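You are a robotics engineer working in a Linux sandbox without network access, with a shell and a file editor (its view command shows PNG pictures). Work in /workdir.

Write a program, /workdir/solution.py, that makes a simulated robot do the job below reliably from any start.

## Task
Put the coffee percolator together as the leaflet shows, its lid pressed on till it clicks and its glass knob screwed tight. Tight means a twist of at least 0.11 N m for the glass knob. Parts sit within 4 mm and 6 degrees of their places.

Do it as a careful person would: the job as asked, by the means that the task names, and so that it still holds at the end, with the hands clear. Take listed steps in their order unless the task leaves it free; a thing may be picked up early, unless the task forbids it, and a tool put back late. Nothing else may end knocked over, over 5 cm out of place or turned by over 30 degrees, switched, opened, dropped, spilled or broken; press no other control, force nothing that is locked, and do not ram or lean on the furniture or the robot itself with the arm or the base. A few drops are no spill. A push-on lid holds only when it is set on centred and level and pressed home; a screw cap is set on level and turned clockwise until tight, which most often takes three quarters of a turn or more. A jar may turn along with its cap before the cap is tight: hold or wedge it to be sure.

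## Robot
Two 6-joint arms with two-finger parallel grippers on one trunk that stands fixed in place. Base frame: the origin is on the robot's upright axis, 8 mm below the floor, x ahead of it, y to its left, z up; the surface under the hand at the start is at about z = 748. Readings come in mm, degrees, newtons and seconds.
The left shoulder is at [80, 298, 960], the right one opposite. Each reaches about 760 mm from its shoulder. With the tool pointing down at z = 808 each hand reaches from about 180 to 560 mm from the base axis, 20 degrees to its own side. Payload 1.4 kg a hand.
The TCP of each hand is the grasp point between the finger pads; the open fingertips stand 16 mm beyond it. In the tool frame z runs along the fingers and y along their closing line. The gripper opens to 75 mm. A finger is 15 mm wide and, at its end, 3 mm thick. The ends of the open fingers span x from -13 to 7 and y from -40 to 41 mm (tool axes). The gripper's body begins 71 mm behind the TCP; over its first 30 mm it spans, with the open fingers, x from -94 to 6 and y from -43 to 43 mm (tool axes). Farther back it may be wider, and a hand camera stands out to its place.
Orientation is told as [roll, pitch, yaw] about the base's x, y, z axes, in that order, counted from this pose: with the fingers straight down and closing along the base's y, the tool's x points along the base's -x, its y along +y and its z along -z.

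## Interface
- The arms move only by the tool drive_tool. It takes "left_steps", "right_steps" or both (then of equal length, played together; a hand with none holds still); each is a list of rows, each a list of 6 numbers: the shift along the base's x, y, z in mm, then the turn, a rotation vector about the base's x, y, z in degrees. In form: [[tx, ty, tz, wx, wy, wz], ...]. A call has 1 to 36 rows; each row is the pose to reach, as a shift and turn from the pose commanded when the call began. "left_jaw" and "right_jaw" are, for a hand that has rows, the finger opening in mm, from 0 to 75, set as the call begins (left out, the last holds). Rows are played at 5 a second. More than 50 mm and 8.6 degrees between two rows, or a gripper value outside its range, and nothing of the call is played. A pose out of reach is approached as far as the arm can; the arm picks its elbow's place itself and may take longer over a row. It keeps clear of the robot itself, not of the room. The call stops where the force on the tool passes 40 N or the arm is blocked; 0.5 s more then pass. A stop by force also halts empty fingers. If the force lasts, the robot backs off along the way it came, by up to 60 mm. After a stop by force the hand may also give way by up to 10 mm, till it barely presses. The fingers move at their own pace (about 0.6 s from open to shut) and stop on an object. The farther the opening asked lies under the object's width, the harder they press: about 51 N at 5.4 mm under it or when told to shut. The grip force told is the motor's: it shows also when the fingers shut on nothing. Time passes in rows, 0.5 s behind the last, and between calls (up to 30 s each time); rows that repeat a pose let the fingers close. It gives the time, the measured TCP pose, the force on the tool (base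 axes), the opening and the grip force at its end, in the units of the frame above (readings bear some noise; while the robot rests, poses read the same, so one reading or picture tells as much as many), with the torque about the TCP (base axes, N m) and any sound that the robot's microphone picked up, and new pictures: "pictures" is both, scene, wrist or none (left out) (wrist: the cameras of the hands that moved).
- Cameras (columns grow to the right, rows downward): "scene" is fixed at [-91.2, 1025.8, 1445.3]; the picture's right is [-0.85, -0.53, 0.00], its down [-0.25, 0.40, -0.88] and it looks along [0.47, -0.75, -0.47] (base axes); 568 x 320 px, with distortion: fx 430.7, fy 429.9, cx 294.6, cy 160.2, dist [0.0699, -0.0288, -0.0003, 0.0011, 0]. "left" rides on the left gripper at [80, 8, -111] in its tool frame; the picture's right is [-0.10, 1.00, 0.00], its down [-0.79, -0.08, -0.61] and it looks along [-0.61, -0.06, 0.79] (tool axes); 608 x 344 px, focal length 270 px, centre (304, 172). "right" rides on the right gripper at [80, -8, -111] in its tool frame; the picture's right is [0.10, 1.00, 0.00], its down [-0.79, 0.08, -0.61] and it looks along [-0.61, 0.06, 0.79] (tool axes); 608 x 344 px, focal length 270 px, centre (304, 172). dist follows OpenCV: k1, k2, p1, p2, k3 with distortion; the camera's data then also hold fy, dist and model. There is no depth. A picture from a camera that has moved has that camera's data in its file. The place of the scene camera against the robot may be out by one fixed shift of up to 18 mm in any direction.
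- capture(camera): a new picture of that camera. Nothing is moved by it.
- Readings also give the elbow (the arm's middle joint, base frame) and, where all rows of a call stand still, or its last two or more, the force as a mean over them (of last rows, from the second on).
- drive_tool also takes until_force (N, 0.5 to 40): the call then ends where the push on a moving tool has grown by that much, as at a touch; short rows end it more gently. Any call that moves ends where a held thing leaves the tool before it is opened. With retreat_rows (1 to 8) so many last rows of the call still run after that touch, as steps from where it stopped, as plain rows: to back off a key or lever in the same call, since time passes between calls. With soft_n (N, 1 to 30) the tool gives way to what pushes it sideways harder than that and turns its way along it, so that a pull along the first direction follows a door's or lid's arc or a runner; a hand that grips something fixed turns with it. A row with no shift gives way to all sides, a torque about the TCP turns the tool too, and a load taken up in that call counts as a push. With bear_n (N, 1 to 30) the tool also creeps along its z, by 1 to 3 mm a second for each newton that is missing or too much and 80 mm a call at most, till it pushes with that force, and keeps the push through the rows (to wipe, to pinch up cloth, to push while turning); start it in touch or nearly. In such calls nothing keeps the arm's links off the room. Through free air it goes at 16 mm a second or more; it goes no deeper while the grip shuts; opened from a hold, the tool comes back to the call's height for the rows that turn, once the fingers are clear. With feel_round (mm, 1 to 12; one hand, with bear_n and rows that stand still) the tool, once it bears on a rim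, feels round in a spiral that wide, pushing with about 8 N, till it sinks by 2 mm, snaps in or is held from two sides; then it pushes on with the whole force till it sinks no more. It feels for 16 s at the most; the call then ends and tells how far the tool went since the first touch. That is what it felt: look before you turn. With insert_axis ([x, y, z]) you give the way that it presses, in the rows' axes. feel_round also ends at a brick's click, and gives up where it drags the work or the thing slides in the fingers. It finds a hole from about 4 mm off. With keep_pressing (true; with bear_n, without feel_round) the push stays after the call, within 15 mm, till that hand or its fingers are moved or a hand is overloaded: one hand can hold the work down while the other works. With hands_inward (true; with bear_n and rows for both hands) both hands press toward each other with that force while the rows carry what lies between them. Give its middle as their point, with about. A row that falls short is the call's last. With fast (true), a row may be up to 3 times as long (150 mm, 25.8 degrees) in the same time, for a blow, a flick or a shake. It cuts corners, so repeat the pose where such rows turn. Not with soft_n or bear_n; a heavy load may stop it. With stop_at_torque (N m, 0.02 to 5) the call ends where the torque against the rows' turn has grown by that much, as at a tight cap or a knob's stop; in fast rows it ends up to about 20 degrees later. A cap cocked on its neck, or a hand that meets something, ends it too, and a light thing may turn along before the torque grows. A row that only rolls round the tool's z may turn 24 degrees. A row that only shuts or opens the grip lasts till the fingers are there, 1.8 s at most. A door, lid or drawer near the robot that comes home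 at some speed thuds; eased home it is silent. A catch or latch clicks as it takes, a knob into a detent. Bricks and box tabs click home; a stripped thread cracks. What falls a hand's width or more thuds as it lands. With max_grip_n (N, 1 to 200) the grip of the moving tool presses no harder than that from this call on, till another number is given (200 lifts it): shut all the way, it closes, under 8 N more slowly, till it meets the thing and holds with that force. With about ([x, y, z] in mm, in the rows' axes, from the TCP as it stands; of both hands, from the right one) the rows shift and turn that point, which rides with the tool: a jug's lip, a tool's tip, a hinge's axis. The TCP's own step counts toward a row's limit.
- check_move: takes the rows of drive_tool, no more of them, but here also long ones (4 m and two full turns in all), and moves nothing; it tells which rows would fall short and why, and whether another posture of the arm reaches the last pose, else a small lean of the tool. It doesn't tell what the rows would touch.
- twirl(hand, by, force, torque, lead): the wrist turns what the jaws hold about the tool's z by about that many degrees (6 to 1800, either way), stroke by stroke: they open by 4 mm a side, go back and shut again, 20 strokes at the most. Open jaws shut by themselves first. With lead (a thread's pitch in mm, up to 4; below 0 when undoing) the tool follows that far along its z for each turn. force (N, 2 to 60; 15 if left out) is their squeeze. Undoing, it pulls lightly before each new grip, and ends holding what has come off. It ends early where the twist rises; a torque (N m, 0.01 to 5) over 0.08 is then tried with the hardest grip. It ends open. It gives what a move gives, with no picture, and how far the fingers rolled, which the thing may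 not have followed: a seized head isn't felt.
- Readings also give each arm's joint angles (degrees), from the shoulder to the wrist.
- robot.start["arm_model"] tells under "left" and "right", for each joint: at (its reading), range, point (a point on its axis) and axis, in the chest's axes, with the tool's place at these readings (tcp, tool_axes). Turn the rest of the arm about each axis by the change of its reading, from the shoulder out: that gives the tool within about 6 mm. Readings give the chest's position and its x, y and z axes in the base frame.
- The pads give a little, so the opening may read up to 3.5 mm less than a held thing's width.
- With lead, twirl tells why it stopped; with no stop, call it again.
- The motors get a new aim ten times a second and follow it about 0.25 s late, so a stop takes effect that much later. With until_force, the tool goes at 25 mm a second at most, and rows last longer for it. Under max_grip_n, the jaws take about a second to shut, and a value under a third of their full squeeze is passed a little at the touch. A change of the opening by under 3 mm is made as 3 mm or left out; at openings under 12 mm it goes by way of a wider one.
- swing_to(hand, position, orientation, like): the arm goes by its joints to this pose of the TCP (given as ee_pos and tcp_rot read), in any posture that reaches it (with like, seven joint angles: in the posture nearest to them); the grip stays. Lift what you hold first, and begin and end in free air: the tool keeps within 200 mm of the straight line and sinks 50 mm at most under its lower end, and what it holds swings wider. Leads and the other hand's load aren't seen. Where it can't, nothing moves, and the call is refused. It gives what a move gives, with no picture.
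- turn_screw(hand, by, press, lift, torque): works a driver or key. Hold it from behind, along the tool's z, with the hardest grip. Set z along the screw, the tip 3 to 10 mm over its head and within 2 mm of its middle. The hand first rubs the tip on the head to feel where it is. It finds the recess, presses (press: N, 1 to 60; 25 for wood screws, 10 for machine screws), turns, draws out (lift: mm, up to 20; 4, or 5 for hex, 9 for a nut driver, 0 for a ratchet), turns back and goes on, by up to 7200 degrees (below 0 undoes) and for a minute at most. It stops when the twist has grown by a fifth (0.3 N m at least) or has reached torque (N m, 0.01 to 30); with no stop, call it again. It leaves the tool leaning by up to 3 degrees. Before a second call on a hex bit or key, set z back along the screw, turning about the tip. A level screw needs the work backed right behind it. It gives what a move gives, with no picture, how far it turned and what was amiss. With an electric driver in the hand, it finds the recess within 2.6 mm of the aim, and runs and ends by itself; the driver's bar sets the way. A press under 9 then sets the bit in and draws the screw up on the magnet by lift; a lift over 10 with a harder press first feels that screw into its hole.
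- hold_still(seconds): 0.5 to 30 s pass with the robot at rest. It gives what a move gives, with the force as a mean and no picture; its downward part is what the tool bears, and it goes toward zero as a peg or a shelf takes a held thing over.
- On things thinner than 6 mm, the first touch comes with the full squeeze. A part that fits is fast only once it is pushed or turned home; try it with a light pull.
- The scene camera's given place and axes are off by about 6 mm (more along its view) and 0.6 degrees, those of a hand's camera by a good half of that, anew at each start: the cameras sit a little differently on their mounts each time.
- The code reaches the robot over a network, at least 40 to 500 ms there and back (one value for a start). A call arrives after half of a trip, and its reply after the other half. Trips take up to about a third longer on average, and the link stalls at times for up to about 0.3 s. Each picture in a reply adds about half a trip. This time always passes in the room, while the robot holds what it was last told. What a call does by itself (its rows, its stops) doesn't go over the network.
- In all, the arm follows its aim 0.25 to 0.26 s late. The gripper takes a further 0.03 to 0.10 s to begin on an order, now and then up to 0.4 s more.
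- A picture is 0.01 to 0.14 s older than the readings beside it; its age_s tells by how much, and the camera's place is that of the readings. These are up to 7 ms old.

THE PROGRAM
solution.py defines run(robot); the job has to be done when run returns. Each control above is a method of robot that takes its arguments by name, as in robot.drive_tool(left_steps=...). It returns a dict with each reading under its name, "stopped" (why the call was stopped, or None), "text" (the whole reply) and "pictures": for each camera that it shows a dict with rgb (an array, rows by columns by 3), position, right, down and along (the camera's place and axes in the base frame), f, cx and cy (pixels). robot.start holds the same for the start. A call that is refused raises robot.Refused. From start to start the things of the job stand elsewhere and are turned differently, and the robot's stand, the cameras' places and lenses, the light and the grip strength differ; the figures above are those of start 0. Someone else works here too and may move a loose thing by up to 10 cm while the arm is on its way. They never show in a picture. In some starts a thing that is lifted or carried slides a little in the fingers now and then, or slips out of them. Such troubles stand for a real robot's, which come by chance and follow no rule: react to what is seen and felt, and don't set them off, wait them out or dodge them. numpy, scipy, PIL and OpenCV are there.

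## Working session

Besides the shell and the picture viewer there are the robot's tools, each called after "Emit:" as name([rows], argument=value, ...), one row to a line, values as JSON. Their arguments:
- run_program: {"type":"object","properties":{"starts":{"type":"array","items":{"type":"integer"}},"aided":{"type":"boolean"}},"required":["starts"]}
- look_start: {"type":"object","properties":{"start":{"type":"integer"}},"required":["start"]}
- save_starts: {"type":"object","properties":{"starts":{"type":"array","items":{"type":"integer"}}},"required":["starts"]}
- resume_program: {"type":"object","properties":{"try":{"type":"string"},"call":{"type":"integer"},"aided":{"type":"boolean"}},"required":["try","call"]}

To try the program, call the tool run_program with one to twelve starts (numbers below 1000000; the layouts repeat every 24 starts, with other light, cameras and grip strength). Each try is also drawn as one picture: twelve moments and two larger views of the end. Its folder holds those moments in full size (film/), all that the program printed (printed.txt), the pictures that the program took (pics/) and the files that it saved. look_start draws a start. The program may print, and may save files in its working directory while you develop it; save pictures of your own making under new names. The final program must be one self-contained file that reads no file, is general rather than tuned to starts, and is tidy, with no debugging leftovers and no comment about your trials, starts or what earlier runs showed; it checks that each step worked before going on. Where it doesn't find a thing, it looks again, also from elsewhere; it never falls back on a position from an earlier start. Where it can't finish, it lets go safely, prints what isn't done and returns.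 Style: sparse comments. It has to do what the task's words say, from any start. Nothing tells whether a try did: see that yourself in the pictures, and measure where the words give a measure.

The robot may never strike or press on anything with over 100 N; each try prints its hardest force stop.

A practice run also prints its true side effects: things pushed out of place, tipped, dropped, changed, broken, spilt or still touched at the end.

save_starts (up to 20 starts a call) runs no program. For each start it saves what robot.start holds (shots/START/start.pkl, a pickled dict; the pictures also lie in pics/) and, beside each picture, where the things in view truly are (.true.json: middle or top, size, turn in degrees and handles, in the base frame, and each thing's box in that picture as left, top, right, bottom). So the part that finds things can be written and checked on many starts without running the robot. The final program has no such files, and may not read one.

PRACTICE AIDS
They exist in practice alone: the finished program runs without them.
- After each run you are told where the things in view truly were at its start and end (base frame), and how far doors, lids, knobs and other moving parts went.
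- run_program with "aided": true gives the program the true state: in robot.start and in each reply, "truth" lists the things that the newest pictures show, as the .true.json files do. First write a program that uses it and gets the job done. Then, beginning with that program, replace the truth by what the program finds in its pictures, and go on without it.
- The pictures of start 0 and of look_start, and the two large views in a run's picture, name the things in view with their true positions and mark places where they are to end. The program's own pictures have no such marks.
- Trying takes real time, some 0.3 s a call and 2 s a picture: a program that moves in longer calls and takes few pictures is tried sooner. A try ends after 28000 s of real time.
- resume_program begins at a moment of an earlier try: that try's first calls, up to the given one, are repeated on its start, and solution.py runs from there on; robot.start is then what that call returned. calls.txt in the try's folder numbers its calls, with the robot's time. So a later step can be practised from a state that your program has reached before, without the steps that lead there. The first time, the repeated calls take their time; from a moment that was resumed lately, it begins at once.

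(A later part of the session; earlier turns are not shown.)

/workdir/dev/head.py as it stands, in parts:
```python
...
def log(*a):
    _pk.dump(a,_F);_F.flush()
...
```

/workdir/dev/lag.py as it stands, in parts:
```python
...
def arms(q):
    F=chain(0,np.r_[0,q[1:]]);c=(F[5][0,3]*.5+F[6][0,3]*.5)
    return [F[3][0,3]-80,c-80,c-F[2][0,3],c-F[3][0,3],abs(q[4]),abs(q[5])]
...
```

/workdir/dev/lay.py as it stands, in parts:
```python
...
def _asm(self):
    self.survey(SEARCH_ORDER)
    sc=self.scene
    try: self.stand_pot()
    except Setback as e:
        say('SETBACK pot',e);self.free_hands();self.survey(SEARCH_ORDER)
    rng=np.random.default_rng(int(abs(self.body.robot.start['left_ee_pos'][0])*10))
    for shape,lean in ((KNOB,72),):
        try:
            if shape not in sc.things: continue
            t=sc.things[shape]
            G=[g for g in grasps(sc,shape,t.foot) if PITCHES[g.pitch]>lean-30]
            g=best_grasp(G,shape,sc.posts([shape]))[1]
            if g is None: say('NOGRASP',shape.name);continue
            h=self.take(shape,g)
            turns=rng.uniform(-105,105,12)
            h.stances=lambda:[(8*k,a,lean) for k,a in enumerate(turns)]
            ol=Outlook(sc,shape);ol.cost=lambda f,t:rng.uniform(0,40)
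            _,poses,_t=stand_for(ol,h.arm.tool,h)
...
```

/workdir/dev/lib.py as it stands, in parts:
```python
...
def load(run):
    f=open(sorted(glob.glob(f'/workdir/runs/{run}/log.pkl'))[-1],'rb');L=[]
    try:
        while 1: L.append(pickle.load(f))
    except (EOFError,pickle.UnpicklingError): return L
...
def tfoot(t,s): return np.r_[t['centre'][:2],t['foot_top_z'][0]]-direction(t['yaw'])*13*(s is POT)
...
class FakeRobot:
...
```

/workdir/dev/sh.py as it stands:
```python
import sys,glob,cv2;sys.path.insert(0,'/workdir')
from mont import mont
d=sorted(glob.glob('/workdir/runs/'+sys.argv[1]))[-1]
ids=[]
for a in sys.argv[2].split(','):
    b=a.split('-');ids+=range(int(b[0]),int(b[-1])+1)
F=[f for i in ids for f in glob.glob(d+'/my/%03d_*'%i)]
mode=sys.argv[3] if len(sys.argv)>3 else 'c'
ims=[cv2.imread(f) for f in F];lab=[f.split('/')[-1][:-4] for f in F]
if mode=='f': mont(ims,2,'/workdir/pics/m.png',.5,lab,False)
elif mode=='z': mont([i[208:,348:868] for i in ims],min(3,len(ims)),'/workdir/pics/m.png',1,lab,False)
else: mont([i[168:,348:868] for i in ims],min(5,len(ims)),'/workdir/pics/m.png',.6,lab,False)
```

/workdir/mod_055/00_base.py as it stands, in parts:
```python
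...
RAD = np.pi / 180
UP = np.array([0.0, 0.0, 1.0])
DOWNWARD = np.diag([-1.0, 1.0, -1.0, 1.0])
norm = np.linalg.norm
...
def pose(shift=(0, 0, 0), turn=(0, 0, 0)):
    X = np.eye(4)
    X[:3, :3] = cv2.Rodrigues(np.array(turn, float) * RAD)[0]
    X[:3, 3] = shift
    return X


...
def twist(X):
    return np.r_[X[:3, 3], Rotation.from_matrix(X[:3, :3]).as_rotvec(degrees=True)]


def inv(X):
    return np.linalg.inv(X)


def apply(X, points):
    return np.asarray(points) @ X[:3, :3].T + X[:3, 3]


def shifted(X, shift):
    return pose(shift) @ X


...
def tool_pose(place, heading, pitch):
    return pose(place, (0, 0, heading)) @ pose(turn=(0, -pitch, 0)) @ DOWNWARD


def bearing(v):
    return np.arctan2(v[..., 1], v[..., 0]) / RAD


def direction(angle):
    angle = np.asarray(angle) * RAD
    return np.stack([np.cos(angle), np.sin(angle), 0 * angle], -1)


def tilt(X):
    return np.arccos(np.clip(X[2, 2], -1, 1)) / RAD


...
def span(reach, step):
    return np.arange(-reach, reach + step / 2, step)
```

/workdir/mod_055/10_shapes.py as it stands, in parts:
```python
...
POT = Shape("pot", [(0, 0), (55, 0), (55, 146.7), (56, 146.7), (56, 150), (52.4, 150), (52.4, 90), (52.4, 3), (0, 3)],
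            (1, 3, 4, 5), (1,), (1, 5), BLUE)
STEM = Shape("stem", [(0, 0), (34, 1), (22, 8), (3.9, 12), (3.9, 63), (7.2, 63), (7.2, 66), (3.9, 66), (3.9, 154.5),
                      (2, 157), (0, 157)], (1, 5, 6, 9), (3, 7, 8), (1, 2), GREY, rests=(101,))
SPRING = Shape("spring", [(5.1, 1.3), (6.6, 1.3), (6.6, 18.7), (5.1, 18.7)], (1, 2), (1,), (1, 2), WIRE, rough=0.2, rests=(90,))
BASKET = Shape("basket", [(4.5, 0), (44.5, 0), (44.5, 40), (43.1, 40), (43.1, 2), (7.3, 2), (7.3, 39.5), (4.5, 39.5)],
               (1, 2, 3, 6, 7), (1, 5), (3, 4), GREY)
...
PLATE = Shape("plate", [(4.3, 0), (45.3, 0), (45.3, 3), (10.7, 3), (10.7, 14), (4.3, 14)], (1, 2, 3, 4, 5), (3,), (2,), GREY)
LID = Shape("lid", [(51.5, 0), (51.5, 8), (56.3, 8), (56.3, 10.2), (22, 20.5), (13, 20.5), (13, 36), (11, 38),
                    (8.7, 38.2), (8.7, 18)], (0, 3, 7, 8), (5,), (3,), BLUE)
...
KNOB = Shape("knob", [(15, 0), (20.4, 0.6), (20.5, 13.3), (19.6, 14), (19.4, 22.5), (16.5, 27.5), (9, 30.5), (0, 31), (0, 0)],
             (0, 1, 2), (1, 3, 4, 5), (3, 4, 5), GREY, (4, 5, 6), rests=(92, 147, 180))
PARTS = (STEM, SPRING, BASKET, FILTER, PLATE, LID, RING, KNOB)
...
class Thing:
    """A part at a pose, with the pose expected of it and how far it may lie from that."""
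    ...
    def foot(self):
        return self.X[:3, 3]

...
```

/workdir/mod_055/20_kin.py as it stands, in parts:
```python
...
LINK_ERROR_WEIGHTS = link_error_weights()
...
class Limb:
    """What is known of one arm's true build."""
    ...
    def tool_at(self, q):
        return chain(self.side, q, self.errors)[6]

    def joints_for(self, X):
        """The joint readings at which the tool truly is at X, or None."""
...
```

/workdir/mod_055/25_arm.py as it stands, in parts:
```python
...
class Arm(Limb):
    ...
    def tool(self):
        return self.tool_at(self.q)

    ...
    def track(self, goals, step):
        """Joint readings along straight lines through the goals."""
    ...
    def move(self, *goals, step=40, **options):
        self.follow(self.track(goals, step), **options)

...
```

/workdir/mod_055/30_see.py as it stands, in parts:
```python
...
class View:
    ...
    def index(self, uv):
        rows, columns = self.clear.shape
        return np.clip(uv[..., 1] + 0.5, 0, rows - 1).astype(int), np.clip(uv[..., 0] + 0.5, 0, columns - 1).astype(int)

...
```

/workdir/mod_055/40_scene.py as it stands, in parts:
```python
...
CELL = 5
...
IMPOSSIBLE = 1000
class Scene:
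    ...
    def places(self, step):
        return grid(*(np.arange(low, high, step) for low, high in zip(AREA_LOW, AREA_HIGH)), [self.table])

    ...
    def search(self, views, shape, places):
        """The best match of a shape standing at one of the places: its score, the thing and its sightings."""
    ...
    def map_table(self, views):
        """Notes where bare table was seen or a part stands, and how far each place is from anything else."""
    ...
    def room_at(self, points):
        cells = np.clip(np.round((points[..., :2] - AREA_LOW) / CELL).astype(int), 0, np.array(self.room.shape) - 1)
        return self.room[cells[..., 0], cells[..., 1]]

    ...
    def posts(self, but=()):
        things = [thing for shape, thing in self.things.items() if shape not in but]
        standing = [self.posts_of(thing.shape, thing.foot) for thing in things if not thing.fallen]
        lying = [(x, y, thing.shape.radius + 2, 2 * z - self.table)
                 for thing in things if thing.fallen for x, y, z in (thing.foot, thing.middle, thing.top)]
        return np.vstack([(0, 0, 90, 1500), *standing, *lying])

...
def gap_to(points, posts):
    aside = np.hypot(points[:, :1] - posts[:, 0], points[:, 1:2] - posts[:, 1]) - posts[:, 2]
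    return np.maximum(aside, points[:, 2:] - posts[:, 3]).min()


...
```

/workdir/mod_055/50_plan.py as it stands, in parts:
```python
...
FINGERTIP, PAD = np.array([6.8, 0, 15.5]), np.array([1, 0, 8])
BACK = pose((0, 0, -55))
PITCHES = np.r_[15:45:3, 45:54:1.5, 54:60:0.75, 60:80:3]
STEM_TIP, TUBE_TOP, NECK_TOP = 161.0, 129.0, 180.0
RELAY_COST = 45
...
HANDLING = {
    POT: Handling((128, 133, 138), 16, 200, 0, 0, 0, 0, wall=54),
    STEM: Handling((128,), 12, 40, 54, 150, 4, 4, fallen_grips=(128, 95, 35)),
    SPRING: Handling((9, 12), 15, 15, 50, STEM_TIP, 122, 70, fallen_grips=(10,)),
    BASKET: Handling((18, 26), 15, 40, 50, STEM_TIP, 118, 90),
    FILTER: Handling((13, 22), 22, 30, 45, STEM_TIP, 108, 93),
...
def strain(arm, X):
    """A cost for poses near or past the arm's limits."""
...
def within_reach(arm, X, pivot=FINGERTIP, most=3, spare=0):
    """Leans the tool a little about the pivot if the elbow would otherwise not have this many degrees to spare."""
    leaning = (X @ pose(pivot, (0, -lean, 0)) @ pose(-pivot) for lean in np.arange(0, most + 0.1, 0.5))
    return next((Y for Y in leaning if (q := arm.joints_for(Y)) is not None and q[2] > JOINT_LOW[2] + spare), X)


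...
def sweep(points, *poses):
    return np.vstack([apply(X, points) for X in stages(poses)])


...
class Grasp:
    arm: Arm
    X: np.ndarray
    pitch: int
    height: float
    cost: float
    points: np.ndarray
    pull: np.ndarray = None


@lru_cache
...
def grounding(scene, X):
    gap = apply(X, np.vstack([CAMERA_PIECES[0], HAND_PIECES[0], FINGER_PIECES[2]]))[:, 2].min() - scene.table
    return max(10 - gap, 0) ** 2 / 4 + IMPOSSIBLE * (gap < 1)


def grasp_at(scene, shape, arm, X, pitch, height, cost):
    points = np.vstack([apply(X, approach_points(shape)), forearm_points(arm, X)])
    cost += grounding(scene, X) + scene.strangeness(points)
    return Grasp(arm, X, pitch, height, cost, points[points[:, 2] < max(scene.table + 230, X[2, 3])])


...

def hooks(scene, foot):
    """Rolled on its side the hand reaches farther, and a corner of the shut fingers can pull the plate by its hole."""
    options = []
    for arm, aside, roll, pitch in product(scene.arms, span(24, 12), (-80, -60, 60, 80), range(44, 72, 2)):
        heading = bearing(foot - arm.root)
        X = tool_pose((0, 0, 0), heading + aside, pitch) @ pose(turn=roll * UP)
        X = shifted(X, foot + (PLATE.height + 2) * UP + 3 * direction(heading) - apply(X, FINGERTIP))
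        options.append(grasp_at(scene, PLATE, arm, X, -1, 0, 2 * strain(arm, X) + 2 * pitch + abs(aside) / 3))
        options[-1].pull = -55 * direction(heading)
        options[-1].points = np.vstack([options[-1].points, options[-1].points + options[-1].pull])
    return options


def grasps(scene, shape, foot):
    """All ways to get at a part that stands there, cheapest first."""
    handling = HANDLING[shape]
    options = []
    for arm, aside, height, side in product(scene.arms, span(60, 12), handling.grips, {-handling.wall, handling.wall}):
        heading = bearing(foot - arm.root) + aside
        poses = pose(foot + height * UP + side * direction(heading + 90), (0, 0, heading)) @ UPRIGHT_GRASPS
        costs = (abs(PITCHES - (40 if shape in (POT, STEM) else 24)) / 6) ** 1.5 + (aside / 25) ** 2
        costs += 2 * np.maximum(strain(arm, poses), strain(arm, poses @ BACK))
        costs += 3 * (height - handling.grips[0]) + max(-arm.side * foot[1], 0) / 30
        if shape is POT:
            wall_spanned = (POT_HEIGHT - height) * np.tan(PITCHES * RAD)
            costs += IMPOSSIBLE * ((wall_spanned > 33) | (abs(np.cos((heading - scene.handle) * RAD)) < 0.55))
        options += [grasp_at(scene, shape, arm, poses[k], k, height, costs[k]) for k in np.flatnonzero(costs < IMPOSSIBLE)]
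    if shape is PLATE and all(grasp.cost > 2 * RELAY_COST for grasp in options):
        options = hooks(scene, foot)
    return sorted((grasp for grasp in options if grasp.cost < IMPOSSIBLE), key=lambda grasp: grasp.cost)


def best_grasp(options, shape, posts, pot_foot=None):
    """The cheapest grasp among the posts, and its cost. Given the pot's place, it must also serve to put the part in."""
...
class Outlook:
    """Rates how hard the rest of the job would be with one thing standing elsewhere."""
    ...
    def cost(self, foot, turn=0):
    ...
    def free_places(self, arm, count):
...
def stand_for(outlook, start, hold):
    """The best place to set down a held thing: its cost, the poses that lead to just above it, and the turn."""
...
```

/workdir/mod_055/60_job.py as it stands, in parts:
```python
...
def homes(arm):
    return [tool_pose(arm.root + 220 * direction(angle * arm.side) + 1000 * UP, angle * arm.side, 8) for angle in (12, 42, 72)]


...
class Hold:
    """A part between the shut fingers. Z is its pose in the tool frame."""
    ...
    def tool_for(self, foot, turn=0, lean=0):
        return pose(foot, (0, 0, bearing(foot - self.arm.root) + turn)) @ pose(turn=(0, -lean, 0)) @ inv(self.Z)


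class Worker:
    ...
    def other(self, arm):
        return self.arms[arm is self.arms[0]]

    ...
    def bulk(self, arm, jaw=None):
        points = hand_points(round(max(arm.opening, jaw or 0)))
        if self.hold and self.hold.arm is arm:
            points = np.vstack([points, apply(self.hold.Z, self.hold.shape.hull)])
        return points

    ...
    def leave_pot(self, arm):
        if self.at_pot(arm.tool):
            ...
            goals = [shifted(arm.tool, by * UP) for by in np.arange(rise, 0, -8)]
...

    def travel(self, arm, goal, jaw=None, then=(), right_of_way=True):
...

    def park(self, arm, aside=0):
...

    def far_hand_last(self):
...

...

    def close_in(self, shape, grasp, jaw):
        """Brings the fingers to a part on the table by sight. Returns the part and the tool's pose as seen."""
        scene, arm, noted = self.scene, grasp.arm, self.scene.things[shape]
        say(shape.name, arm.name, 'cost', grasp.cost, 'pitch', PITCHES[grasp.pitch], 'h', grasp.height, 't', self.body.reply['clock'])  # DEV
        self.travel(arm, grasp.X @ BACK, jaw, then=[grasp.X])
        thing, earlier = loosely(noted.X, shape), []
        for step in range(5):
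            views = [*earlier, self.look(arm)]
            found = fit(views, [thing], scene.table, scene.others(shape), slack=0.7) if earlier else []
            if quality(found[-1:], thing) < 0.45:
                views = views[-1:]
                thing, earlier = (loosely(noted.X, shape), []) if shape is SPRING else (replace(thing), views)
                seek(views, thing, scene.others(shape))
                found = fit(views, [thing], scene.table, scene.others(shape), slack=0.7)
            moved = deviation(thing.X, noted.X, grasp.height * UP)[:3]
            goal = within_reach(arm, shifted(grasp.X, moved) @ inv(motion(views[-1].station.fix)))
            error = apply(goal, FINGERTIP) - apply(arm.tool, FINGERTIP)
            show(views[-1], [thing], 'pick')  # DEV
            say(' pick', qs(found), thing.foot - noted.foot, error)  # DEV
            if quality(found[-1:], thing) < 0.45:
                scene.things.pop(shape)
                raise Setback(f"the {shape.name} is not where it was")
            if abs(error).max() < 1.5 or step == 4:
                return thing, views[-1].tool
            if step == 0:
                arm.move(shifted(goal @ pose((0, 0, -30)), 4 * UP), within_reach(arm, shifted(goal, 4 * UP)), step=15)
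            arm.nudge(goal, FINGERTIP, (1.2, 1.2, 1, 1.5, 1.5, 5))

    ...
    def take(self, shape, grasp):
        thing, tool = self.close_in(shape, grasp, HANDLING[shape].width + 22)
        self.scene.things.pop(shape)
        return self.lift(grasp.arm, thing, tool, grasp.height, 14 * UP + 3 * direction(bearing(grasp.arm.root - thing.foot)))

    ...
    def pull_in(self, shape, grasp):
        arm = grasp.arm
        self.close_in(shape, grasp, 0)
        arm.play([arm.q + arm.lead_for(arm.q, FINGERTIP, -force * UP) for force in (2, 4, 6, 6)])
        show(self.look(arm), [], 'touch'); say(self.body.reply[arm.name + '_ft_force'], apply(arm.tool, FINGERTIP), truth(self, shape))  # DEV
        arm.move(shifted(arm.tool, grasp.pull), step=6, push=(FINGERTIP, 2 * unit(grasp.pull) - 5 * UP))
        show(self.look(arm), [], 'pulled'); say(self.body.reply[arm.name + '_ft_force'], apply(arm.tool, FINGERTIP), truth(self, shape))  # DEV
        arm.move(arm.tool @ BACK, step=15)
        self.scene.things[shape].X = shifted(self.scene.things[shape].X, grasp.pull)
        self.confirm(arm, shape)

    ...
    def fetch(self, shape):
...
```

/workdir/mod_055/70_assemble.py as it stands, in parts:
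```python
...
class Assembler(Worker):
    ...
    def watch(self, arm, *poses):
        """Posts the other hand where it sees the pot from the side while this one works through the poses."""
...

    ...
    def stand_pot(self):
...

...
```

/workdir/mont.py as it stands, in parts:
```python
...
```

```bash
cd /workdir && cat > dev/variants.py <<'E'
from dev.layouts import *
def xform(A,B):
    n=[k for k in names if k in A and k in B]
    a=np.array([complex(*A[k]['centre'][:2]) for k in n]);b=np.array([complex(*B[k]['centre'][:2]) for k in n])
    r=((b-b.mean())*np.conj(a-a.mean())).sum();r/=abs(r)
    return r,b.mean()-r*a.mean()
V={}
for s in S:
    r,t=xform(lay(s%24),lay(s))
    for k in V.setdefault(s%24,[]):
        if abs(k[0]-r)<.02 and abs(k[1]-t)<8: k[2].append(s);break
    else: V[s%24].append((r,t,[s]))
if __name__=='__main__':
  for l in range(24):
    for r,t,ss in V[l]:
        T=lay(ss[0]);d={k.split()[-1]:min(abs(complex(*T[k]['centre'][:2])-complex(60,y)) for y in(300,-300)) for k in names if k in T}
        print(l,'r%.0f t(%.0f,%.0f)'%(np.angle(r,1),t.real,t.imag),ss[0],'n%d'%len(ss),'pot',round(d['pot']),{k:round(v) for k,v in d.items() if v>690 and k!='pot'} or '')
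E
python3 -m dev.variants
```

```text
0 r-0 t(0,0) 0 n7 pot 467 
1 r-0 t(0,0) 1 n6 pot 594 
1 r-0 t(-2,50) 1009 n1 pot 576 
2 r-0 t(0,0) 2 n1 pot 590 
2 r-0 t(-95,-104) 50 n4 pot 486 
2 r-0 t(100,5) 506 n2 pot 678 {'stem': 699, 'plate': 706}
2 r-0 t(52,-47) 1034 n1 pot 643 
3 r-0 t(0,0) 3 n3 pot 599 {'stem': 717}
3 r-0 t(-50,4) 51 n5 pot 554 
3 r-0 t(53,46) 1059 n1 pot 666 {'stem': 755, 'plate': 736}
4 r-0 t(0,0) 4 n3 pot 643 {'stem': 744}
4 r0 t(-50,5) 52 n6 pot 600 {'stem': 695}
5 r0 t(0,0) 5 n6 pot 461 
5 r0 t(53,46) 1037 n1 pot 528 {'stem': 713, 'plate': 700, 'ring': 735}
5 r45 t(120,-293) 1085 n1 pot 573 {'plate': 744}
6 r0 t(0,0) 6 n7 pot 568 
7 r0 t(0,0) 7 n7 pot 559 
8 r0 t(0,0) 8 n7 pot 594 
9 r0 t(0,0) 9 n4 pot 665 {'plate': 815, 'lid': 715}
9 r-45 t(-45,151) 57 n7 pot 555 {'spring': 717}
9 r-45 t(-90,303) 81 n3 pot 558 
9 r0 t(-208,148) 129 n7 pot 453 
9 r0 t(-71,2) 417 n1 pot 594 {'plate': 746}
10 r0 t(0,0) 10 n6 pot 541 
10 r-45 t(194,165) 1042 n1 pot 553 {'basket': 707}
11 r-0 t(0,0) 11 n1 pot 568 
11 r0 t(48,52) 59 n4 pot 632 {'spring': 714}
11 r-0 t(93,203) 515 n2 pot 657 {'spring': 736, 'plate': 741}
11 r-0 t(-48,-51) 1043 n2 pot 506 
11 r-0 t(-100,-3) 1115 n1 pot 474 
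12 r-0 t(0,0) 12 n7 pot 505 
13 r-0 t(0,0) 13 n3 pot 611 
13 r0 t(-50,1) 61 n4 pot 567 
14 r0 t(0,0) 14 n3 pot 689 
14 r-0 t(-148,-55) 62 n4 pot 531 
14 r0 t(-98,-54) 86 n1 pot 578 
15 r-0 t(0,0) 15 n7 pot 570 
16 r-0 t(0,0) 16 n1 pot 660 {'plate': 739}
16 r-0 t(-50,-5) 64 n8 pot 617 
17 r-0 t(0,0) 17 n7 pot 495 
18 r0 t(0,0) 18 n8 pot 460 
18 r45 t(143,-386) 1098 n1 pot 440 
19 r-0 t(0,-0) 19 n5 pot 560 
19 r0 t(55,44) 67 n2 pot 627 
20 r0 t(0,0) 20 n8 pot 664 {'stem': 699}
21 r0 t(0,0) 21 n2 pot 405 
21 r-0 t(105,96) 69 n4 pot 542 {'spring': 696}
21 r0 t(157,143) 1125 n1 pot 603 {'spring': 727, 'ring': 727}
22 r-0 t(0,0) 22 n5 pot 553 
22 r0 t(111,-142) 1102 n1 pot 618 
23 r-0 t(0,0) 23 n4 pot 500 
23 r-45 t(325,393) 1031 n2 pot 619 {'stem': 795, 'basket': 731}
```

```bash
cd /workdir && cat mod/00_base.py | sed -n 1,111p; cat > dev/reach.py <<'E'
from dev.lib import *
st=pickle.load(open('/workdir/shots/0/start.pkl','rb'))
sc=Scene([Limb(h,st) for h in('left','right')]);sc.room+=100
for table in(730,750):
  sc.table=table;out=[]
  for shape in (POT,*PARTS):
    last=None
    for d in range(690,800,3):
        G=grasps(sc,shape,np.array([60+d,300,table]))
        if G: last=(d,round(G[0].cost),PITCHES[G[0].pitch],G[0].height)
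    out.append((shape.name,last))
  print(table,out)
arm=sc.arms[0];sc.table=740
for h in(4,10,16,26,40,128,150):
  row=[]
  for roll in(0,30,45,60,75,90,110):
    best=(0,)
    for pitch in range(40,100,2):
      for aside in span(40,10):
        X=tool_pose((0,0,0),aside,pitch)@pose(turn=roll*UP)
        X=shifted(X,np.array([60,300,740+h])-apply(X,FINGERTIP))
        if grounding(sc,X)>=1000: continue
        ds=np.arange(680,800);ok=strain(arm,np.array([shifted(X,(d,0,0)) for d in ds]))<1000
        if ok.any(): best=max(best,(int(ds[ok].max()),pitch,int(aside)))
    row.append(best)
  print(h,row)
E
python3 -m dev.reach
```

```text
"""Assembles the coffee percolator with two arms, guided by the hand cameras.

Lengths are in mm, angles in degrees, poses are 4x4 matrices in the base frame.
"""
from contextlib import suppress
from dataclasses import dataclass, field, replace
from functools import cached_property, lru_cache
from itertools import product
from operator import itemgetter

import cv2
import numpy as np
from scipy.spatial import cKDTree
from scipy.spatial.transform import Rotation

RAD = np.pi / 180
UP = np.array([0.0, 0.0, 1.0])
DOWNWARD = np.diag([-1.0, 1.0, -1.0, 1.0])
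norm = np.linalg.norm
first = itemgetter(0)


class Setback(Exception):
    """A step did not work out."""


# ---------------------------------------------------------------- geometry

def unit(v):
    return v / (norm(v, axis=-1, keepdims=True) + 1e-12)


def pose(shift=(0, 0, 0), turn=(0, 0, 0)):
    X = np.eye(4)
    X[:3, :3] = cv2.Rodrigues(np.array(turn, float) * RAD)[0]
    X[:3, 3] = shift
    return X


def motion(step):
    return pose(step[:3], step[3:])


def twist(X):
    return np.r_[X[:3, 3], Rotation.from_matrix(X[:3, :3]).as_rotvec(degrees=True)]


def inv(X):
    return np.linalg.inv(X)


def apply(X, points):
    return np.asarray(points) @ X[:3, :3].T + X[:3, 3]


def shifted(X, shift):
    return pose(shift) @ X


def skew(v):
    return np.array([[0, -v[2], v[1]], [v[2], 0, -v[0]], [-v[1], v[0], 0]])


def carry(source, target):
    """Maps a small motion given in one frame to the same motion in another."""
    X = inv(target) @ source
    M = np.zeros((6, 6))
    M[:3, :3] = M[3:, 3:] = X[:3, :3]
    M[:3, 3:] = skew(X[:3, 3]) @ X[:3, :3] * RAD
    return M


def tool_pose(place, heading, pitch):
    return pose(place, (0, 0, heading)) @ pose(turn=(0, -pitch, 0)) @ DOWNWARD


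def bearing(v):
    return np.arctan2(v[..., 1], v[..., 0]) / RAD


def direction(angle):
    angle = np.asarray(angle) * RAD
    return np.stack([np.cos(angle), np.sin(angle), 0 * angle], -1)


def tilt(X):
    return np.arccos(np.clip(X[2, 2], -1, 1)) / RAD


def distance(A, B):
    return max(norm(B[:3, 3] - A[:3, 3]), 5 * norm(twist(B @ inv(A))[3:]))


def deviation(A, B, point):
    return np.r_[apply(A, point) - apply(B, point), twist(A @ inv(B))[3:]]


def between(A, B, share):
    X = pose(turn=twist(B @ inv(A))[3:] * share) @ A
    X[:3, 3] = A[:3, 3] + (B[:3, 3] - A[:3, 3]) * share
    return X


def grid(*axes):
    return np.stack(np.meshgrid(*axes, indexing="ij"), -1).reshape(-1, len(axes)).astype(float)


def span(reach, step):
    return np.arange(-reach, reach + step / 2, step)


730 [('pot', (756, 68, np.float64(69.0), 138)), ('stem', (768, 39, np.float64(78.0), 128)), ('spring', (717, 61, np.float64(57.75), 12)), ('basket', (732, 83, np.float64(63.0), 26)), ('filter', (723, 68, np.float64(60.0), 22)), ('plate', (756, 169, np.float64(78.0), 0)), ('lid', (732, 70, np.float64(63.0), 27)), ('seal ring', (711, 58, np.float64(55.5), 4)), ('knob', (714, 67, np.float64(56.25), 8))]
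750 [('pot', (753, 66, np.float64(69.0), 138)), ('stem', (768, 40, np.float64(78.0), 128)), ('spring', (717, 56, np.float64(57.0), 12)), ('basket', (735, 87, np.float64(63.0), 26)), ('filter', (726, 72, np.float64(60.0), 22)), ('plate', (762, 179, np.float64(78.0), 0)), ('lid', (735, 74, np.float64(63.0), 27)), ('seal ring', (711, 56, np.float64(55.5), 4)), ('knob', (714, 64, np.float64(56.25), 8))]
4 [(707, 54, 0), (719, 56, -10), (730, 58, -10), (748, 64, -10), (753, 64, -20), (757, 64, -20), (727, 48, 0)]
10 [(714, 56, 0), (725, 58, -10), (735, 60, -10), (752, 66, -10), (759, 68, -20), (762, 68, -20), (736, 52, 0)]
16 [(720, 58, 0), (731, 60, -10), (741, 62, -10), (756, 68, -10), (764, 72, -20), (764, 70, -20), (741, 54, 0)]
26 [(732, 62, 0), (737, 62, -10), (750, 66, -10), (763, 72, -10), (768, 78, -20), (768, 76, -20), (752, 60, 0)]
40 [(747, 68, 0), (751, 68, -10), (762, 72, -10), (770, 78, -10), (771, 82, -20), (771, 80, -20), (762, 68, 0)]
128 [(786, 96, 0), (786, 94, -10), (787, 92, -10), (787, 90, -10), (787, 88, -20), (787, 86, -20), (787, 80, -10)]
150 [(788, 98, 0), (788, 98, -10), (789, 94, -10), (789, 92, -10), (789, 90, -10), (789, 88, -20), (789, 82, -10)]
```

```bash
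cd /workdir && cat > dev/sim.py <<'E'
# kinematic run of the whole job on every known stand
from dev.lib import *
import dev.lib as L
from dev.variants import V,lay,xform
from multiprocessing import Pool
L.say=lambda*a:0;L.truth=lambda*a:0
def variant_of(sc,l):
    p=sc.things[LID].foot[:2]
    return min((v[2][0] for v in V[l]),key=lambda s:norm(np.array(lay(s)['percolator lid']['centre'][:2])-p) if 'percolator lid' in lay(s) else 1e9)
def ck_scene(path):
    class U(pickle.Unpickler):
        def persistent_load(s,k): return None if k=='BODY' else vars(L)[{'_A':'Assembler'}.get(k,k)]
    return U(open(path,'rb')).load().scene
def full(s):
    T=dict(lay(s))
    for v in V[s%24]:
        r,t=xform(lay(v[2][0]),lay(s))
        for n,k in lay(v[2][0]).items():
            if n in NAMES and n not in T:
                c=r*complex(*k['centre'][:2])+t;T[n]=dict(centre=[c.real,c.imag],yaw=k['yaw']+np.angle(r,1),foot_top_z=T['percolator pot']['foot_top_z'])
    return T
def make(s):
    st=pickle.load(open(f'/workdir/shots/{s}/start.pkl','rb'))
    job=Assembler(FakeRobot([st]));sc=job.scene;T=full(s)
    sc.table=T['percolator pot']['foot_top_z'][0];sc.handle=T['percolator pot']['yaw']
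    for n,t in T.items():
        if n in NAMES: sc.things[NAMES[n]]=Thing(NAMES[n],pose((*tfoot(t,NAMES[n])[:2],sc.table)))
    P=sc.places(CELL);P=P[:,0]+1j*P[:,1];bare=np.zeros(len(P),bool)
    for f in glob.glob('/workdir/runs/0[4-9]*/ck_28.pkl'):
        if int(f.split('_start')[1].split('/')[0])%24!=s%24 or int(f.split('/')[3][:3])<46: continue
        try: o=ck_scene(f)
        except Exception as e: continue
        K=[k for k in o.things if k in sc.things];a,b=(np.array([complex(*x.things[k].foot[:2]) for k in K]) for x in(sc,o))
        r=((b-b.mean())*np.conj(a-a.mean())).sum();r/=abs(r);Q=r*(P-a.mean())+b.mean()
        bare|=o.room_at(np.c_[Q.real,Q.imag])>0
    sc.bare=bare.reshape(sc.bare.shape);sc.map_table([])
    return job
def one(s,seed=None):
    job=make(s);sc=job.scene;out=[];bad=[];cur=[None]
    if seed is not None:
        rng=np.random.default_rng(seed+s)
        for a in job.arms: a.errors=rng.multivariate_normal(np.zeros(42),inv(LINK_ERROR_WEIGHTS))*.8
    Q={arm.name:arm.joints_for(homes(arm)[0]) for arm in job.arms}
    Arm.q=property(lambda s:Q[s.name]);Arm.opening=property(lambda s:30)
    def follow(s,track,**k):
        X=[s.tool_at(q) for q in [s.q,*track]];Q[s.name]=track[-1]
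        jump=max(norm(twist(B@inv(A))[3:]) for A,B in zip(X,X[1:]));far=max(norm((B-A)[:3,3]) for A,B in zip(X,X[1:]))
        P=sweep(job.bulk(s),*X);g=gap_to(P,sc.posts([cur[0]]));z=P[:,2].min()-sc.table
        if jump>15 or far>100 or g<1 or z<-3: bad.append('%s j%d f%d g%d z%d'%(len(out),jump,far,g,z))
    Arm.follow=follow
    def close_in(shape,g,jaw):
        job.travel(g.arm,g.X@BACK,jaw,then=[g.X]);cur[0]=shape;g.arm.move(within_reach(g.arm,g.X))
        out.append('%s:%s%d'%(shape.name[:3],g.arm.name[0],tilt(g.X@DOWNWARD))+('R%d'%(np.arcsin(abs(g.X[2,1]))/RAD) if abs(g.X[2,1])>.1 else ''))
        return sc.things[shape],g.X
    def lift(arm,thing,tool,height,by):
        job.hold=Hold(arm,thing,tool,height);arm.move(shifted(arm.tool,by));return job.hold
    def set_down(tool):
        h=job.hold;h.arm.move(tool);job.hold=None;X=tool@h.Z;out[-1]+='>%d,%d'%tuple(X[:2,3].round())
        sc.things[h.shape]=Thing(h.shape,pose((*X[:2,3],sc.table)));h.arm.move(h.arm.tool@BACK)
    def pull_in(shape,g):
        close_in(shape,g,0);out[-1]+='HOOK';g.arm.move(shifted(g.arm.tool,g.pull));g.arm.move(g.arm.tool@BACK);sc.things[shape].X=shifted(sc.things[shape].X,g.pull)
    job.close_in,job.lift,job.set_down,job.pull_in,job.confirm,job.survey=close_in,lift,set_down,pull_in,lambda*a:0,lambda*a:[job.park(arm) for arm in job.far_hand_last()]
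    t0=time.time();far=[0,0]
    try:
        job.stand_pot();t1=time.time()
        for shape in PARTS:
            hold=job.fetch(shape);arm,handling=hold.arm,HANDLING[shape]
            above,inside=(hold.tool_for(job.pot_foot+height*UP) for height in(sc.crown_top+25,handling.let_go))
            job.travel(arm,above,then=[inside]);job.watch(arm,above,inside);job.hold=None
            o=job.other(arm);ray=job.pot_foot+150*UP-(o.tool@o.mount)[:3,3];far=[max(far[0],norm(ray)),max(far[1],abs(np.cos((bearing(ray)-bearing(job.pot_foot-arm.root))*RAD)))]
            sc.crown_top=max(sc.crown_top,handling.let_go+shape.height+2);job.done.append(shape)
            cur[0]=POT;job.leave_pot(arm)
    except Setback as e: out.append('FAIL '+str(e))
    out=[o for o in out if len(o)>7]
    return '%d %s pot%s eye %d/%.2f %s %.0fs'%(s,' '.join(out),sorted(int(norm((job.pot_foot-a.root)[:2])) for a in job.arms) if POT in sc.things else '',*far,bad or '',time.time()-t0)
def _one(a):
    try: return one(*a)
    except Exception:
        import traceback;return str(a)+traceback.format_exc()
if __name__=='__main__':
    seed=int(os.environ['SEED']) if 'SEED' in os.environ else None
    ss=[int(a) for a in sys.argv[1:]] or [v[2][0] for l in range(24) for v in V[l]]
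    with Pool(2) as p:
        for l in p.imap(_one,[(s,seed) for s in ss]): print(l,flush=True)
E
timeout 570 python3 -m dev.sim
```

```text
0 pot:l39>380,90 pot[382, 504] eye 369/0.21  9s
1 pot:l39>520,-40 pot[528, 572] eye 369/0.16 ['7 j0 f10 g-3 z9'] 9s
1009 pot:l39>520,10 pot[543, 554] eye 369/0.17 ['7 j0 f10 g-2 z9'] 9s
2 pot:l39>550,90 pot[533, 626] eye 369/0.34  8s
50 pot:r39>470,-20 pot[496, 520] eye 369/0.27  9s
506 pot:l50>490,410 ste:l59>480,40 lid:r24>520,-90 pla:r54>480,160 pot[443, 830] eye 429/0.68  24s
1034 pot:r42>590,80 lid:r24>460,-140 pot[573, 652] eye 369/0.23 ['5 j0 f10 g-6 z9'] 13s
3 pot:r39>530,-60 ste:l66>420,-260 lid:r24>440,-310 pot[527, 592] eye 369/0.14  17s
51 pot:r39>500,-30 pot[516, 550] eye 369/0.20  10s
1059 pot:r48>560,-20 ste:l78>480,-220 lid:r24>520,-250 pla:r59R58HOOK kno:l26>510,100 pot[573, 593] eye 369/0.09  21s
4 pot:r48>480,60 ste:l75>520,270 pot[483, 553] eye 369/0.24  17s
52 pot:r42>460,50 pot[471, 531] eye 369/0.28  13s
5 pot:r39>390,-90 sea:r49>500,-190 pot[391, 510] eye 369/0.18  16s
1037 pot:r39>470,-30 ste:l66>490,100 lid:r24>430,-180 pla:r54>460,230 FAIL the seal ring is out of reach pot[490, 526] eye 369/0.01  21s
1085 pot:r39>450,-30 pla:l64R62HOOK lid:r50>420,150 sea:l46>480,120 pot[474, 510] eye 369/0.31 ['7 j0 f10 g0 z9'] 21s
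(6, None)Traceback (most recent call last):
  File "/workdir/dev/sim.py", line 77, in _one
    try: return one(*a)
                ~~~^^^^
  File "/workdir/dev/sim.py", line 67, in one
    hold=job.fetch(shape);arm,handling=hold.arm,HANDLING[shape]
  File "/workdir/mod/60_job.py", line 310, in fetch
    if scene.things[shape].fallen:
       ~~~~~~~~~~~~^^^^^^^
KeyError: Shape(name='plate', profile=array([[ 4.3,  0. ],
       [45.3,  0. ],
       [45.3,  3. ],
       [10.7,  3. ],
       [10.7, 14. ],
       [ 4.3, 14. ]]), rims=(1, 2, 3, 4, 5), walls=(3,), faces=(2,), colour=11, brows=(), rough=0.05, rests=())

7 pot:l39>510,80 pot[500, 588] eye 369/0.17  11s
8 pot:l39>470,40 pot[485, 532] eye 369/0.01  11s
9 pot:l49>350,270 spr:l52>530,360 FAIL the plate is out of reach pot[291, 639] eye 369/0.05  13s
57 pot:r39>380,80 spr:r57>520,-100 pot[388, 496] eye 369/0.22  15s
81 pot:r39>470,-80 pot[465, 559] eye 369/0.25  9s
129 pot:l39>490,200 fil:r49>360,140 pot[441, 659] eye 369/0.16  14s
417 pot:l39>570,280 pla:l66R64HOOK kno:r24>460,40 lid:r52>410,270 pot[510, 772] eye 369/0.36  24s
10  pot[548, 577] eye 369/0.13  6s
1042 FAIL the basket is out of reach pot[543, 727] eye 319/0.31  6s
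11 pot:r39>510,-120 pot[484, 615] eye 369/0.14  7s
59 pot:r45>570,-130 bas:l24>430,10 spr:l56>540,130 pot[537, 667] eye 319/0.03  21s
515 pot:l50>600,120 FAIL the spring is out of reach pot[569, 684] eye 319/0.01  5s
1043 pot:r39>460,-120 pot[438, 580] eye 369/0.24  8s
1115 pot:r39>410,-80 pot[413, 516] eye 369/0.14 ['2 j0 f10 g0 z9'] 10s
12  pot[511, 598] eye 369/0.14  8s
13 pot:l39>360,160 pot[331, 549] eye 369/0.42  9s
61 pot:l39>480,-40 pot[493, 540] eye 369/0.24  9s
14 pot:r56>570,-70 ste:l42>450,80 pot[559, 630] eye 369/0.20 ['8 j0 f10 g-3 z9', '8 j6 f35 g-3 z31'] 13s
62 pot:r39>480,-80 pot[474, 566] eye 369/0.23  8s
86 pot:r39>500,-100 pot[483, 594] eye 369/0.09  9s
15 pot:r39>480,-40 pot[493, 540] eye 369/0.24  9s
16 pot:l52>430,350 lid:r26>500,-20 pla:r66R52HOOK pla:r52>420,220 pot[373, 747] eye 369/0.33  21s
64 pot:l42>530,20 pot[547, 568] eye 369/0.15  8s
17 pot:r39>430,0 pot[476, 476] eye 369/0.11  9s
18  pot[449, 502] eye 369/0.11  6s
1098 sea:r46>520,-200 pot[433, 501] eye 369/0.13  15s
19 pot:r39>390,50 kno:r50>480,-80 pot[414, 481] eye 369/0.21  18s
67 pot:r45>450,100 kno:r50>460,-70 pot[438, 558] eye 369/0.28 ['5 j0 f10 g0 z9'] 17s
20 pot:r48>510,-50 ste:l59>490,170 pot[514, 570] eye 369/0.18  13s
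21  pot[409, 561] eye 369/0.30  7s
69 pot:r39>420,30 spr:l54>490,-130 sea:r48>490,-150 pot[450, 488] eye 369/0.13  21s
1125 pot:l39>450,80 FAIL the spring is out of reach pot[447, 544] eye 319/0.29  5s
22 pot:l39>490,0 pot[524, 524] eye 369/0.04  12s
1102 pot:r42>590,-170 ste:l57>470,50 bas:l24>460,10 sea:l42>470,-150 pot[545, 708] eye 369/0.29  28s
23 pot:r39>490,-70 pot[487, 567] eye 369/0.21  11s
1031 pot:r42>530,-50 FAIL the stem is out of reach pot[532, 586] eye 0/0.00  7s
```

```bash
cd /workdir && python3 - <<'E'
from dev.ed import sub
sub('50','60:80:3]','60:90:3]')
sub('50','''    points: np.ndarray
    pull: np.ndarray = None
''','''    points: np.ndarray
    jaw: float
    pull: np.ndarray = None
''')
sub('50','''    return Grasp(arm, X, pitch, height, cost, points[points[:, 2] < max(scene.table + 230, X[2, 3])])
''','''    low = points[points[:, 2] < max(scene.table + 230, X[2, 3])]
    return Grasp(arm, X, pitch, height, cost, low, HANDLING[shape].width + 22)
''')
s=open('mod/50_plan.py').read()
a=s.index('def hooks(');b=s.index('def grasps(')
s=s[:a]+'''def far_grasps(scene, shape, foot):
    """Rolled on its side the hand reaches farther. It pinches the spring, and pulls other parts by their hole."""
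    options = []
    rolls = (30, 38, 46, 54) if shape is SPRING else (60, 80)
    for arm, aside, roll, side, pitch in product(scene.arms, span(24, 12), rolls, (-1, 1), range(44, 78, 2)):
        heading = bearing(foot - arm.root)
        X = tool_pose((0, 0, 0), heading + aside, pitch) @ pose(turn=side * roll * UP)
        if shape is SPRING:
            height, jaw, pull, target = 12, 28, None, 4 * X[2, 1] * X[:3, 1]
        else:
            height, jaw, pull, target = shape.height + 2, 0, -55 * direction(heading), 3 * direction(heading)
        X = shifted(X, foot + height * UP + target - apply(X, FINGERTIP))
        if (cost := 2 * strain(arm, X) + 2 * pitch + abs(aside) / 3 + roll * (shape is SPRING)) < IMPOSSIBLE:
            grasp = grasp_at(scene, shape, arm, X, -1, height, cost)
            points = grasp.points if pull is None else np.vstack([grasp.points, grasp.points + pull])
            options.append(replace(grasp, points=points, jaw=jaw, pull=pull))
    return options


'''+s[b:]
open('mod/50_plan.py','w').write(s)
sub('50','''    if shape is PLATE and all(grasp.cost > 2 * RELAY_COST for grasp in options):
        options = hooks(scene, foot)
''','''    if shape not in (POT, STEM, KNOB) and all(grasp.cost > 2 * RELAY_COST for grasp in options):
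        options = far_grasps(scene, shape, foot) or options
''')
sub('60','def close_in(self, shape, grasp, jaw):','def close_in(self, shape, grasp):')
sub('60','self.travel(arm, grasp.X @ BACK, jaw, then=[grasp.X])','self.travel(arm, grasp.X @ BACK, grasp.jaw, then=[grasp.X])')
sub('60','self.close_in(shape, grasp, HANDLING[shape].width + 22)','self.close_in(shape, grasp)')
sub('60','self.close_in(shape, grasp, 0)','self.close_in(shape, grasp)')
s=open('dev/sim.py').read().replace('def close_in(shape,g,jaw):','def close_in(shape,g):').replace('g.X@BACK,jaw,then','g.X@BACK,g.jaw,then').replace('close_in(shape,g,0)','close_in(shape,g)').replace("            hold=job.fetch(shape)","            if shape not in sc.things: continue\n            hold=job.fetch(shape)")
open('dev/sim.py','w').write(s)
E
python3 -m dev.sim 515 1125 1037 1042 16 1059; cat > /tmp/a.py <<'E'
from dev.sim import *
job=make(1042);sc=job.scene
print({k.name:t.foot[:2] for k,t in sc.things.items()},sc.handle)
G=grasps(sc,BASKET,sc.things[BASKET].foot);print([(g.arm.name,round(g.cost),round(gap_to(g.points,sc.posts(PARTS)))) for g in G[:10]])
e,g=best_grasp(grasps(sc,POT,job.pot_foot),POT,sc.posts([POT]));print(e,g and g.arm.name)
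ol=Outlook(sc,POT);print(ol.cost(job.pot_foot))
if g:
  print([ (p[:2],round(ol.cost(p))) for p in ol.free_places(g.arm,40)][:12]);print(stand_for(ol,shifted(g.X,14*UP),Hold(g.arm,sc.things[POT],g.X,g.height))[0])
im=cv2.cvtColor(np.clip(sc.room*3+60*(sc.room>0),0,255).astype('u1'),cv2.COLOR_GRAY2BGR);im=cv2.resize(im,None,fx=3,fy=3)
for x,y,r,z in sc.posts(): cv2.circle(im,(int((y+620)*.6),int((x-140)*.6)),int(r*.6),(0,0,255))
cv2.imwrite('pics/m.png',im[::-1,::-1])
E
PYTHONPATH=. python3 /tmp/a.py
```

```text
515 pot:l50>600,120 bas:l26>460,130 spr:l62R39>570,300 sea:r29>420,90 pla:r62R60HOOK pla:r52>440,190 pot[569, 684] eye 319/0.01  33s
1125 pot:l39>450,80 spr:l59R38>510,180 sea:r56R54HOOK sea:r49>530,-80 pot[447, 544] eye 369/0.29  23s
1037 pot:r39>460,30 ste:l66>510,130 lid:r24>470,-160 pla:r54>520,-280 sea:r59R58HOOK sea:r52>490,-120 pot[482, 518] eye 369/0.03  32s
1042 FAIL the basket is out of reach pot[543, 727] eye 319/0.31  6s
16 pot:l52>430,350 lid:r26>500,-20 pla:r66R52HOOK pla:r52>420,220 pot[373, 747] eye 369/0.33  21s
1059 pot:r48>560,-20 ste:l81>480,-220 lid:r24>520,-250 pla:r59R58HOOK kno:l26>510,100 pot[573, 593] eye 369/0.09  19sTraceback (most recent call last):
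  File "/tmp/a.py", line 1, in <module>
    from dev.sim import *
  File "/workdir/dev/sim.py", line 2, in <module>
    from dev.lib import *
  File "/workdir/dev/lib.py", line 5, in <module>
    from mont import mont
  File "/workdir/mont.py", line 1, in <module>
    import cv2,numpy as np
ModuleNotFoundError: No module named 'cv2'
```

View /workdir/pics/m.png

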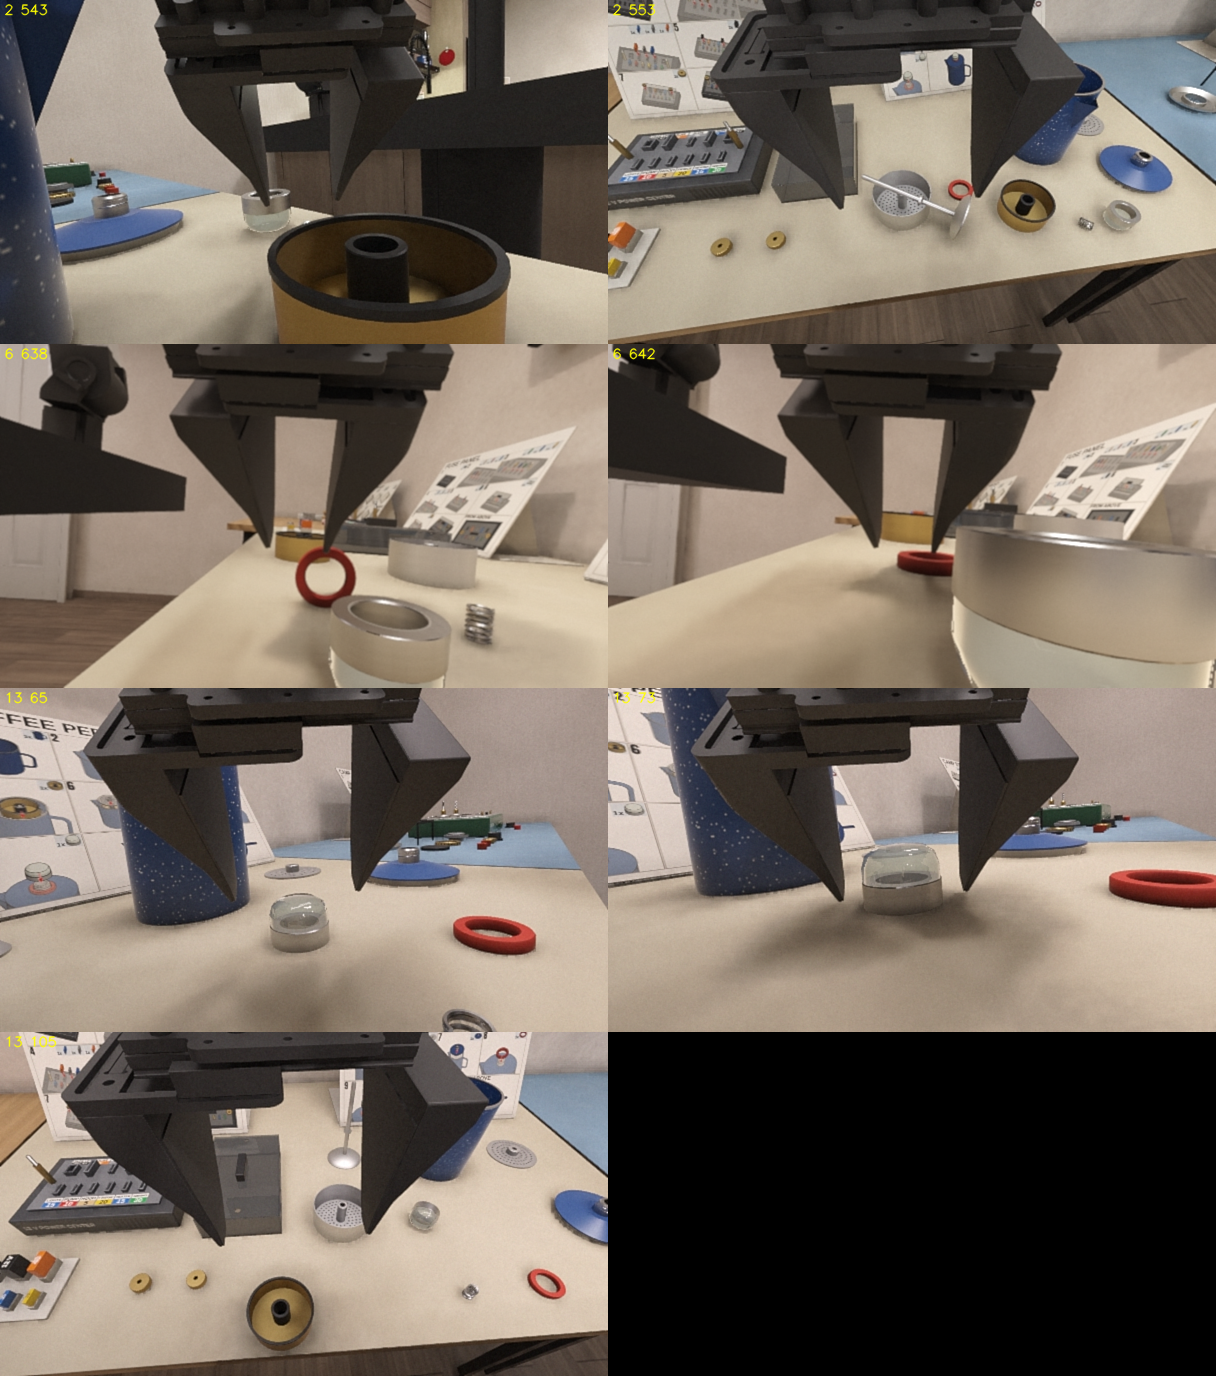

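```bash
cd /workdir && cp /tmp/a.py dev/a.py && python3 -m dev.a
```

```text
{'pot': array([ 593.36, -194.52]), 'stem': array([ 695., -283.]), 'spring': array([576., -32.]), 'basket': array([702.,   5.]), 'filter': array([648., 129.]), 'plate': array([ 558., -361.]), 'seal ring': array([511., -80.]), 'lid': array([ 414., -292.]), 'knob': array([549.,  17.])} 54.0
[('left', 52, 72), ('left', 54, 77), ('left', 54, 72), ('left', 54, 72), ('right', 54, 30), ('left', 55, 77), ('right', 55, 30), ('left', 56, 78), ('left', 57, 72), ('left', 57, 77)]
0.06804138174397717 right
301.1661179933876
[]
3000
```

```bash
cd /workdir && cat > dev/a.py <<'E'
import glob,re,numpy as np
np.set_printoptions(precision=1,suppress=True,linewidth=200)
R=[]
for f in sorted(glob.glob('runs/0[4-9]*/log.txt')):
    if int(f[5:8])<46: continue
    last={}
    for l in open(f):
        m=re.search(r' (seat bask|seat filt|stem stem|seat stem) \[(.*?)\] t.*T\[(.*?)\]',l)
        if m:
            last[m[1]]=[np.array(x.split(),float)[:2] for x in(m[2],m[3])]
            if m[1]=='stem stem' and 'seat bask' in last: R.append((f[5:-8],last['stem stem'][1],last['stem stem'][0],last['seat filt'][0],last['seat bask'][0],last['seat filt'][1]))
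T,S,F,B,FT=(np.array([r[k] for r in R]) for k in range(1,6))
for n,E in(('stem',S),('filt',F),('bask',B),('filt true',FT),('mean SF',(S+F)/2),('SFB',(S+F+B)/3),('FB',(F+B)/2),('median',np.median([S,F,B],0))):
    e=np.linalg.norm(E-T,axis=1);print(n,len(e),np.percentile(e,[50,75,90]),np.sort(e)[-8:])
print(np.sort(np.linalg.norm(T,axis=1)))
E
python3 -m dev.a; python3 dev/sh.py 056_start506 59-62
```

```text
Traceback (most recent call last):
  File "/workdir/dev/a.py", line 11, in <module>
    if m[1]=='stem stem' and 'seat bask' in last: R.append((f[5:-8],last['stem stem'][1],last['stem stem'][0],last['seat filt'][0],last['seat bask'][0],last['seat filt'][1]))
                                                                                                              ~~~~^^^^^^^^^^^^^
KeyError: 'seat filt'
```

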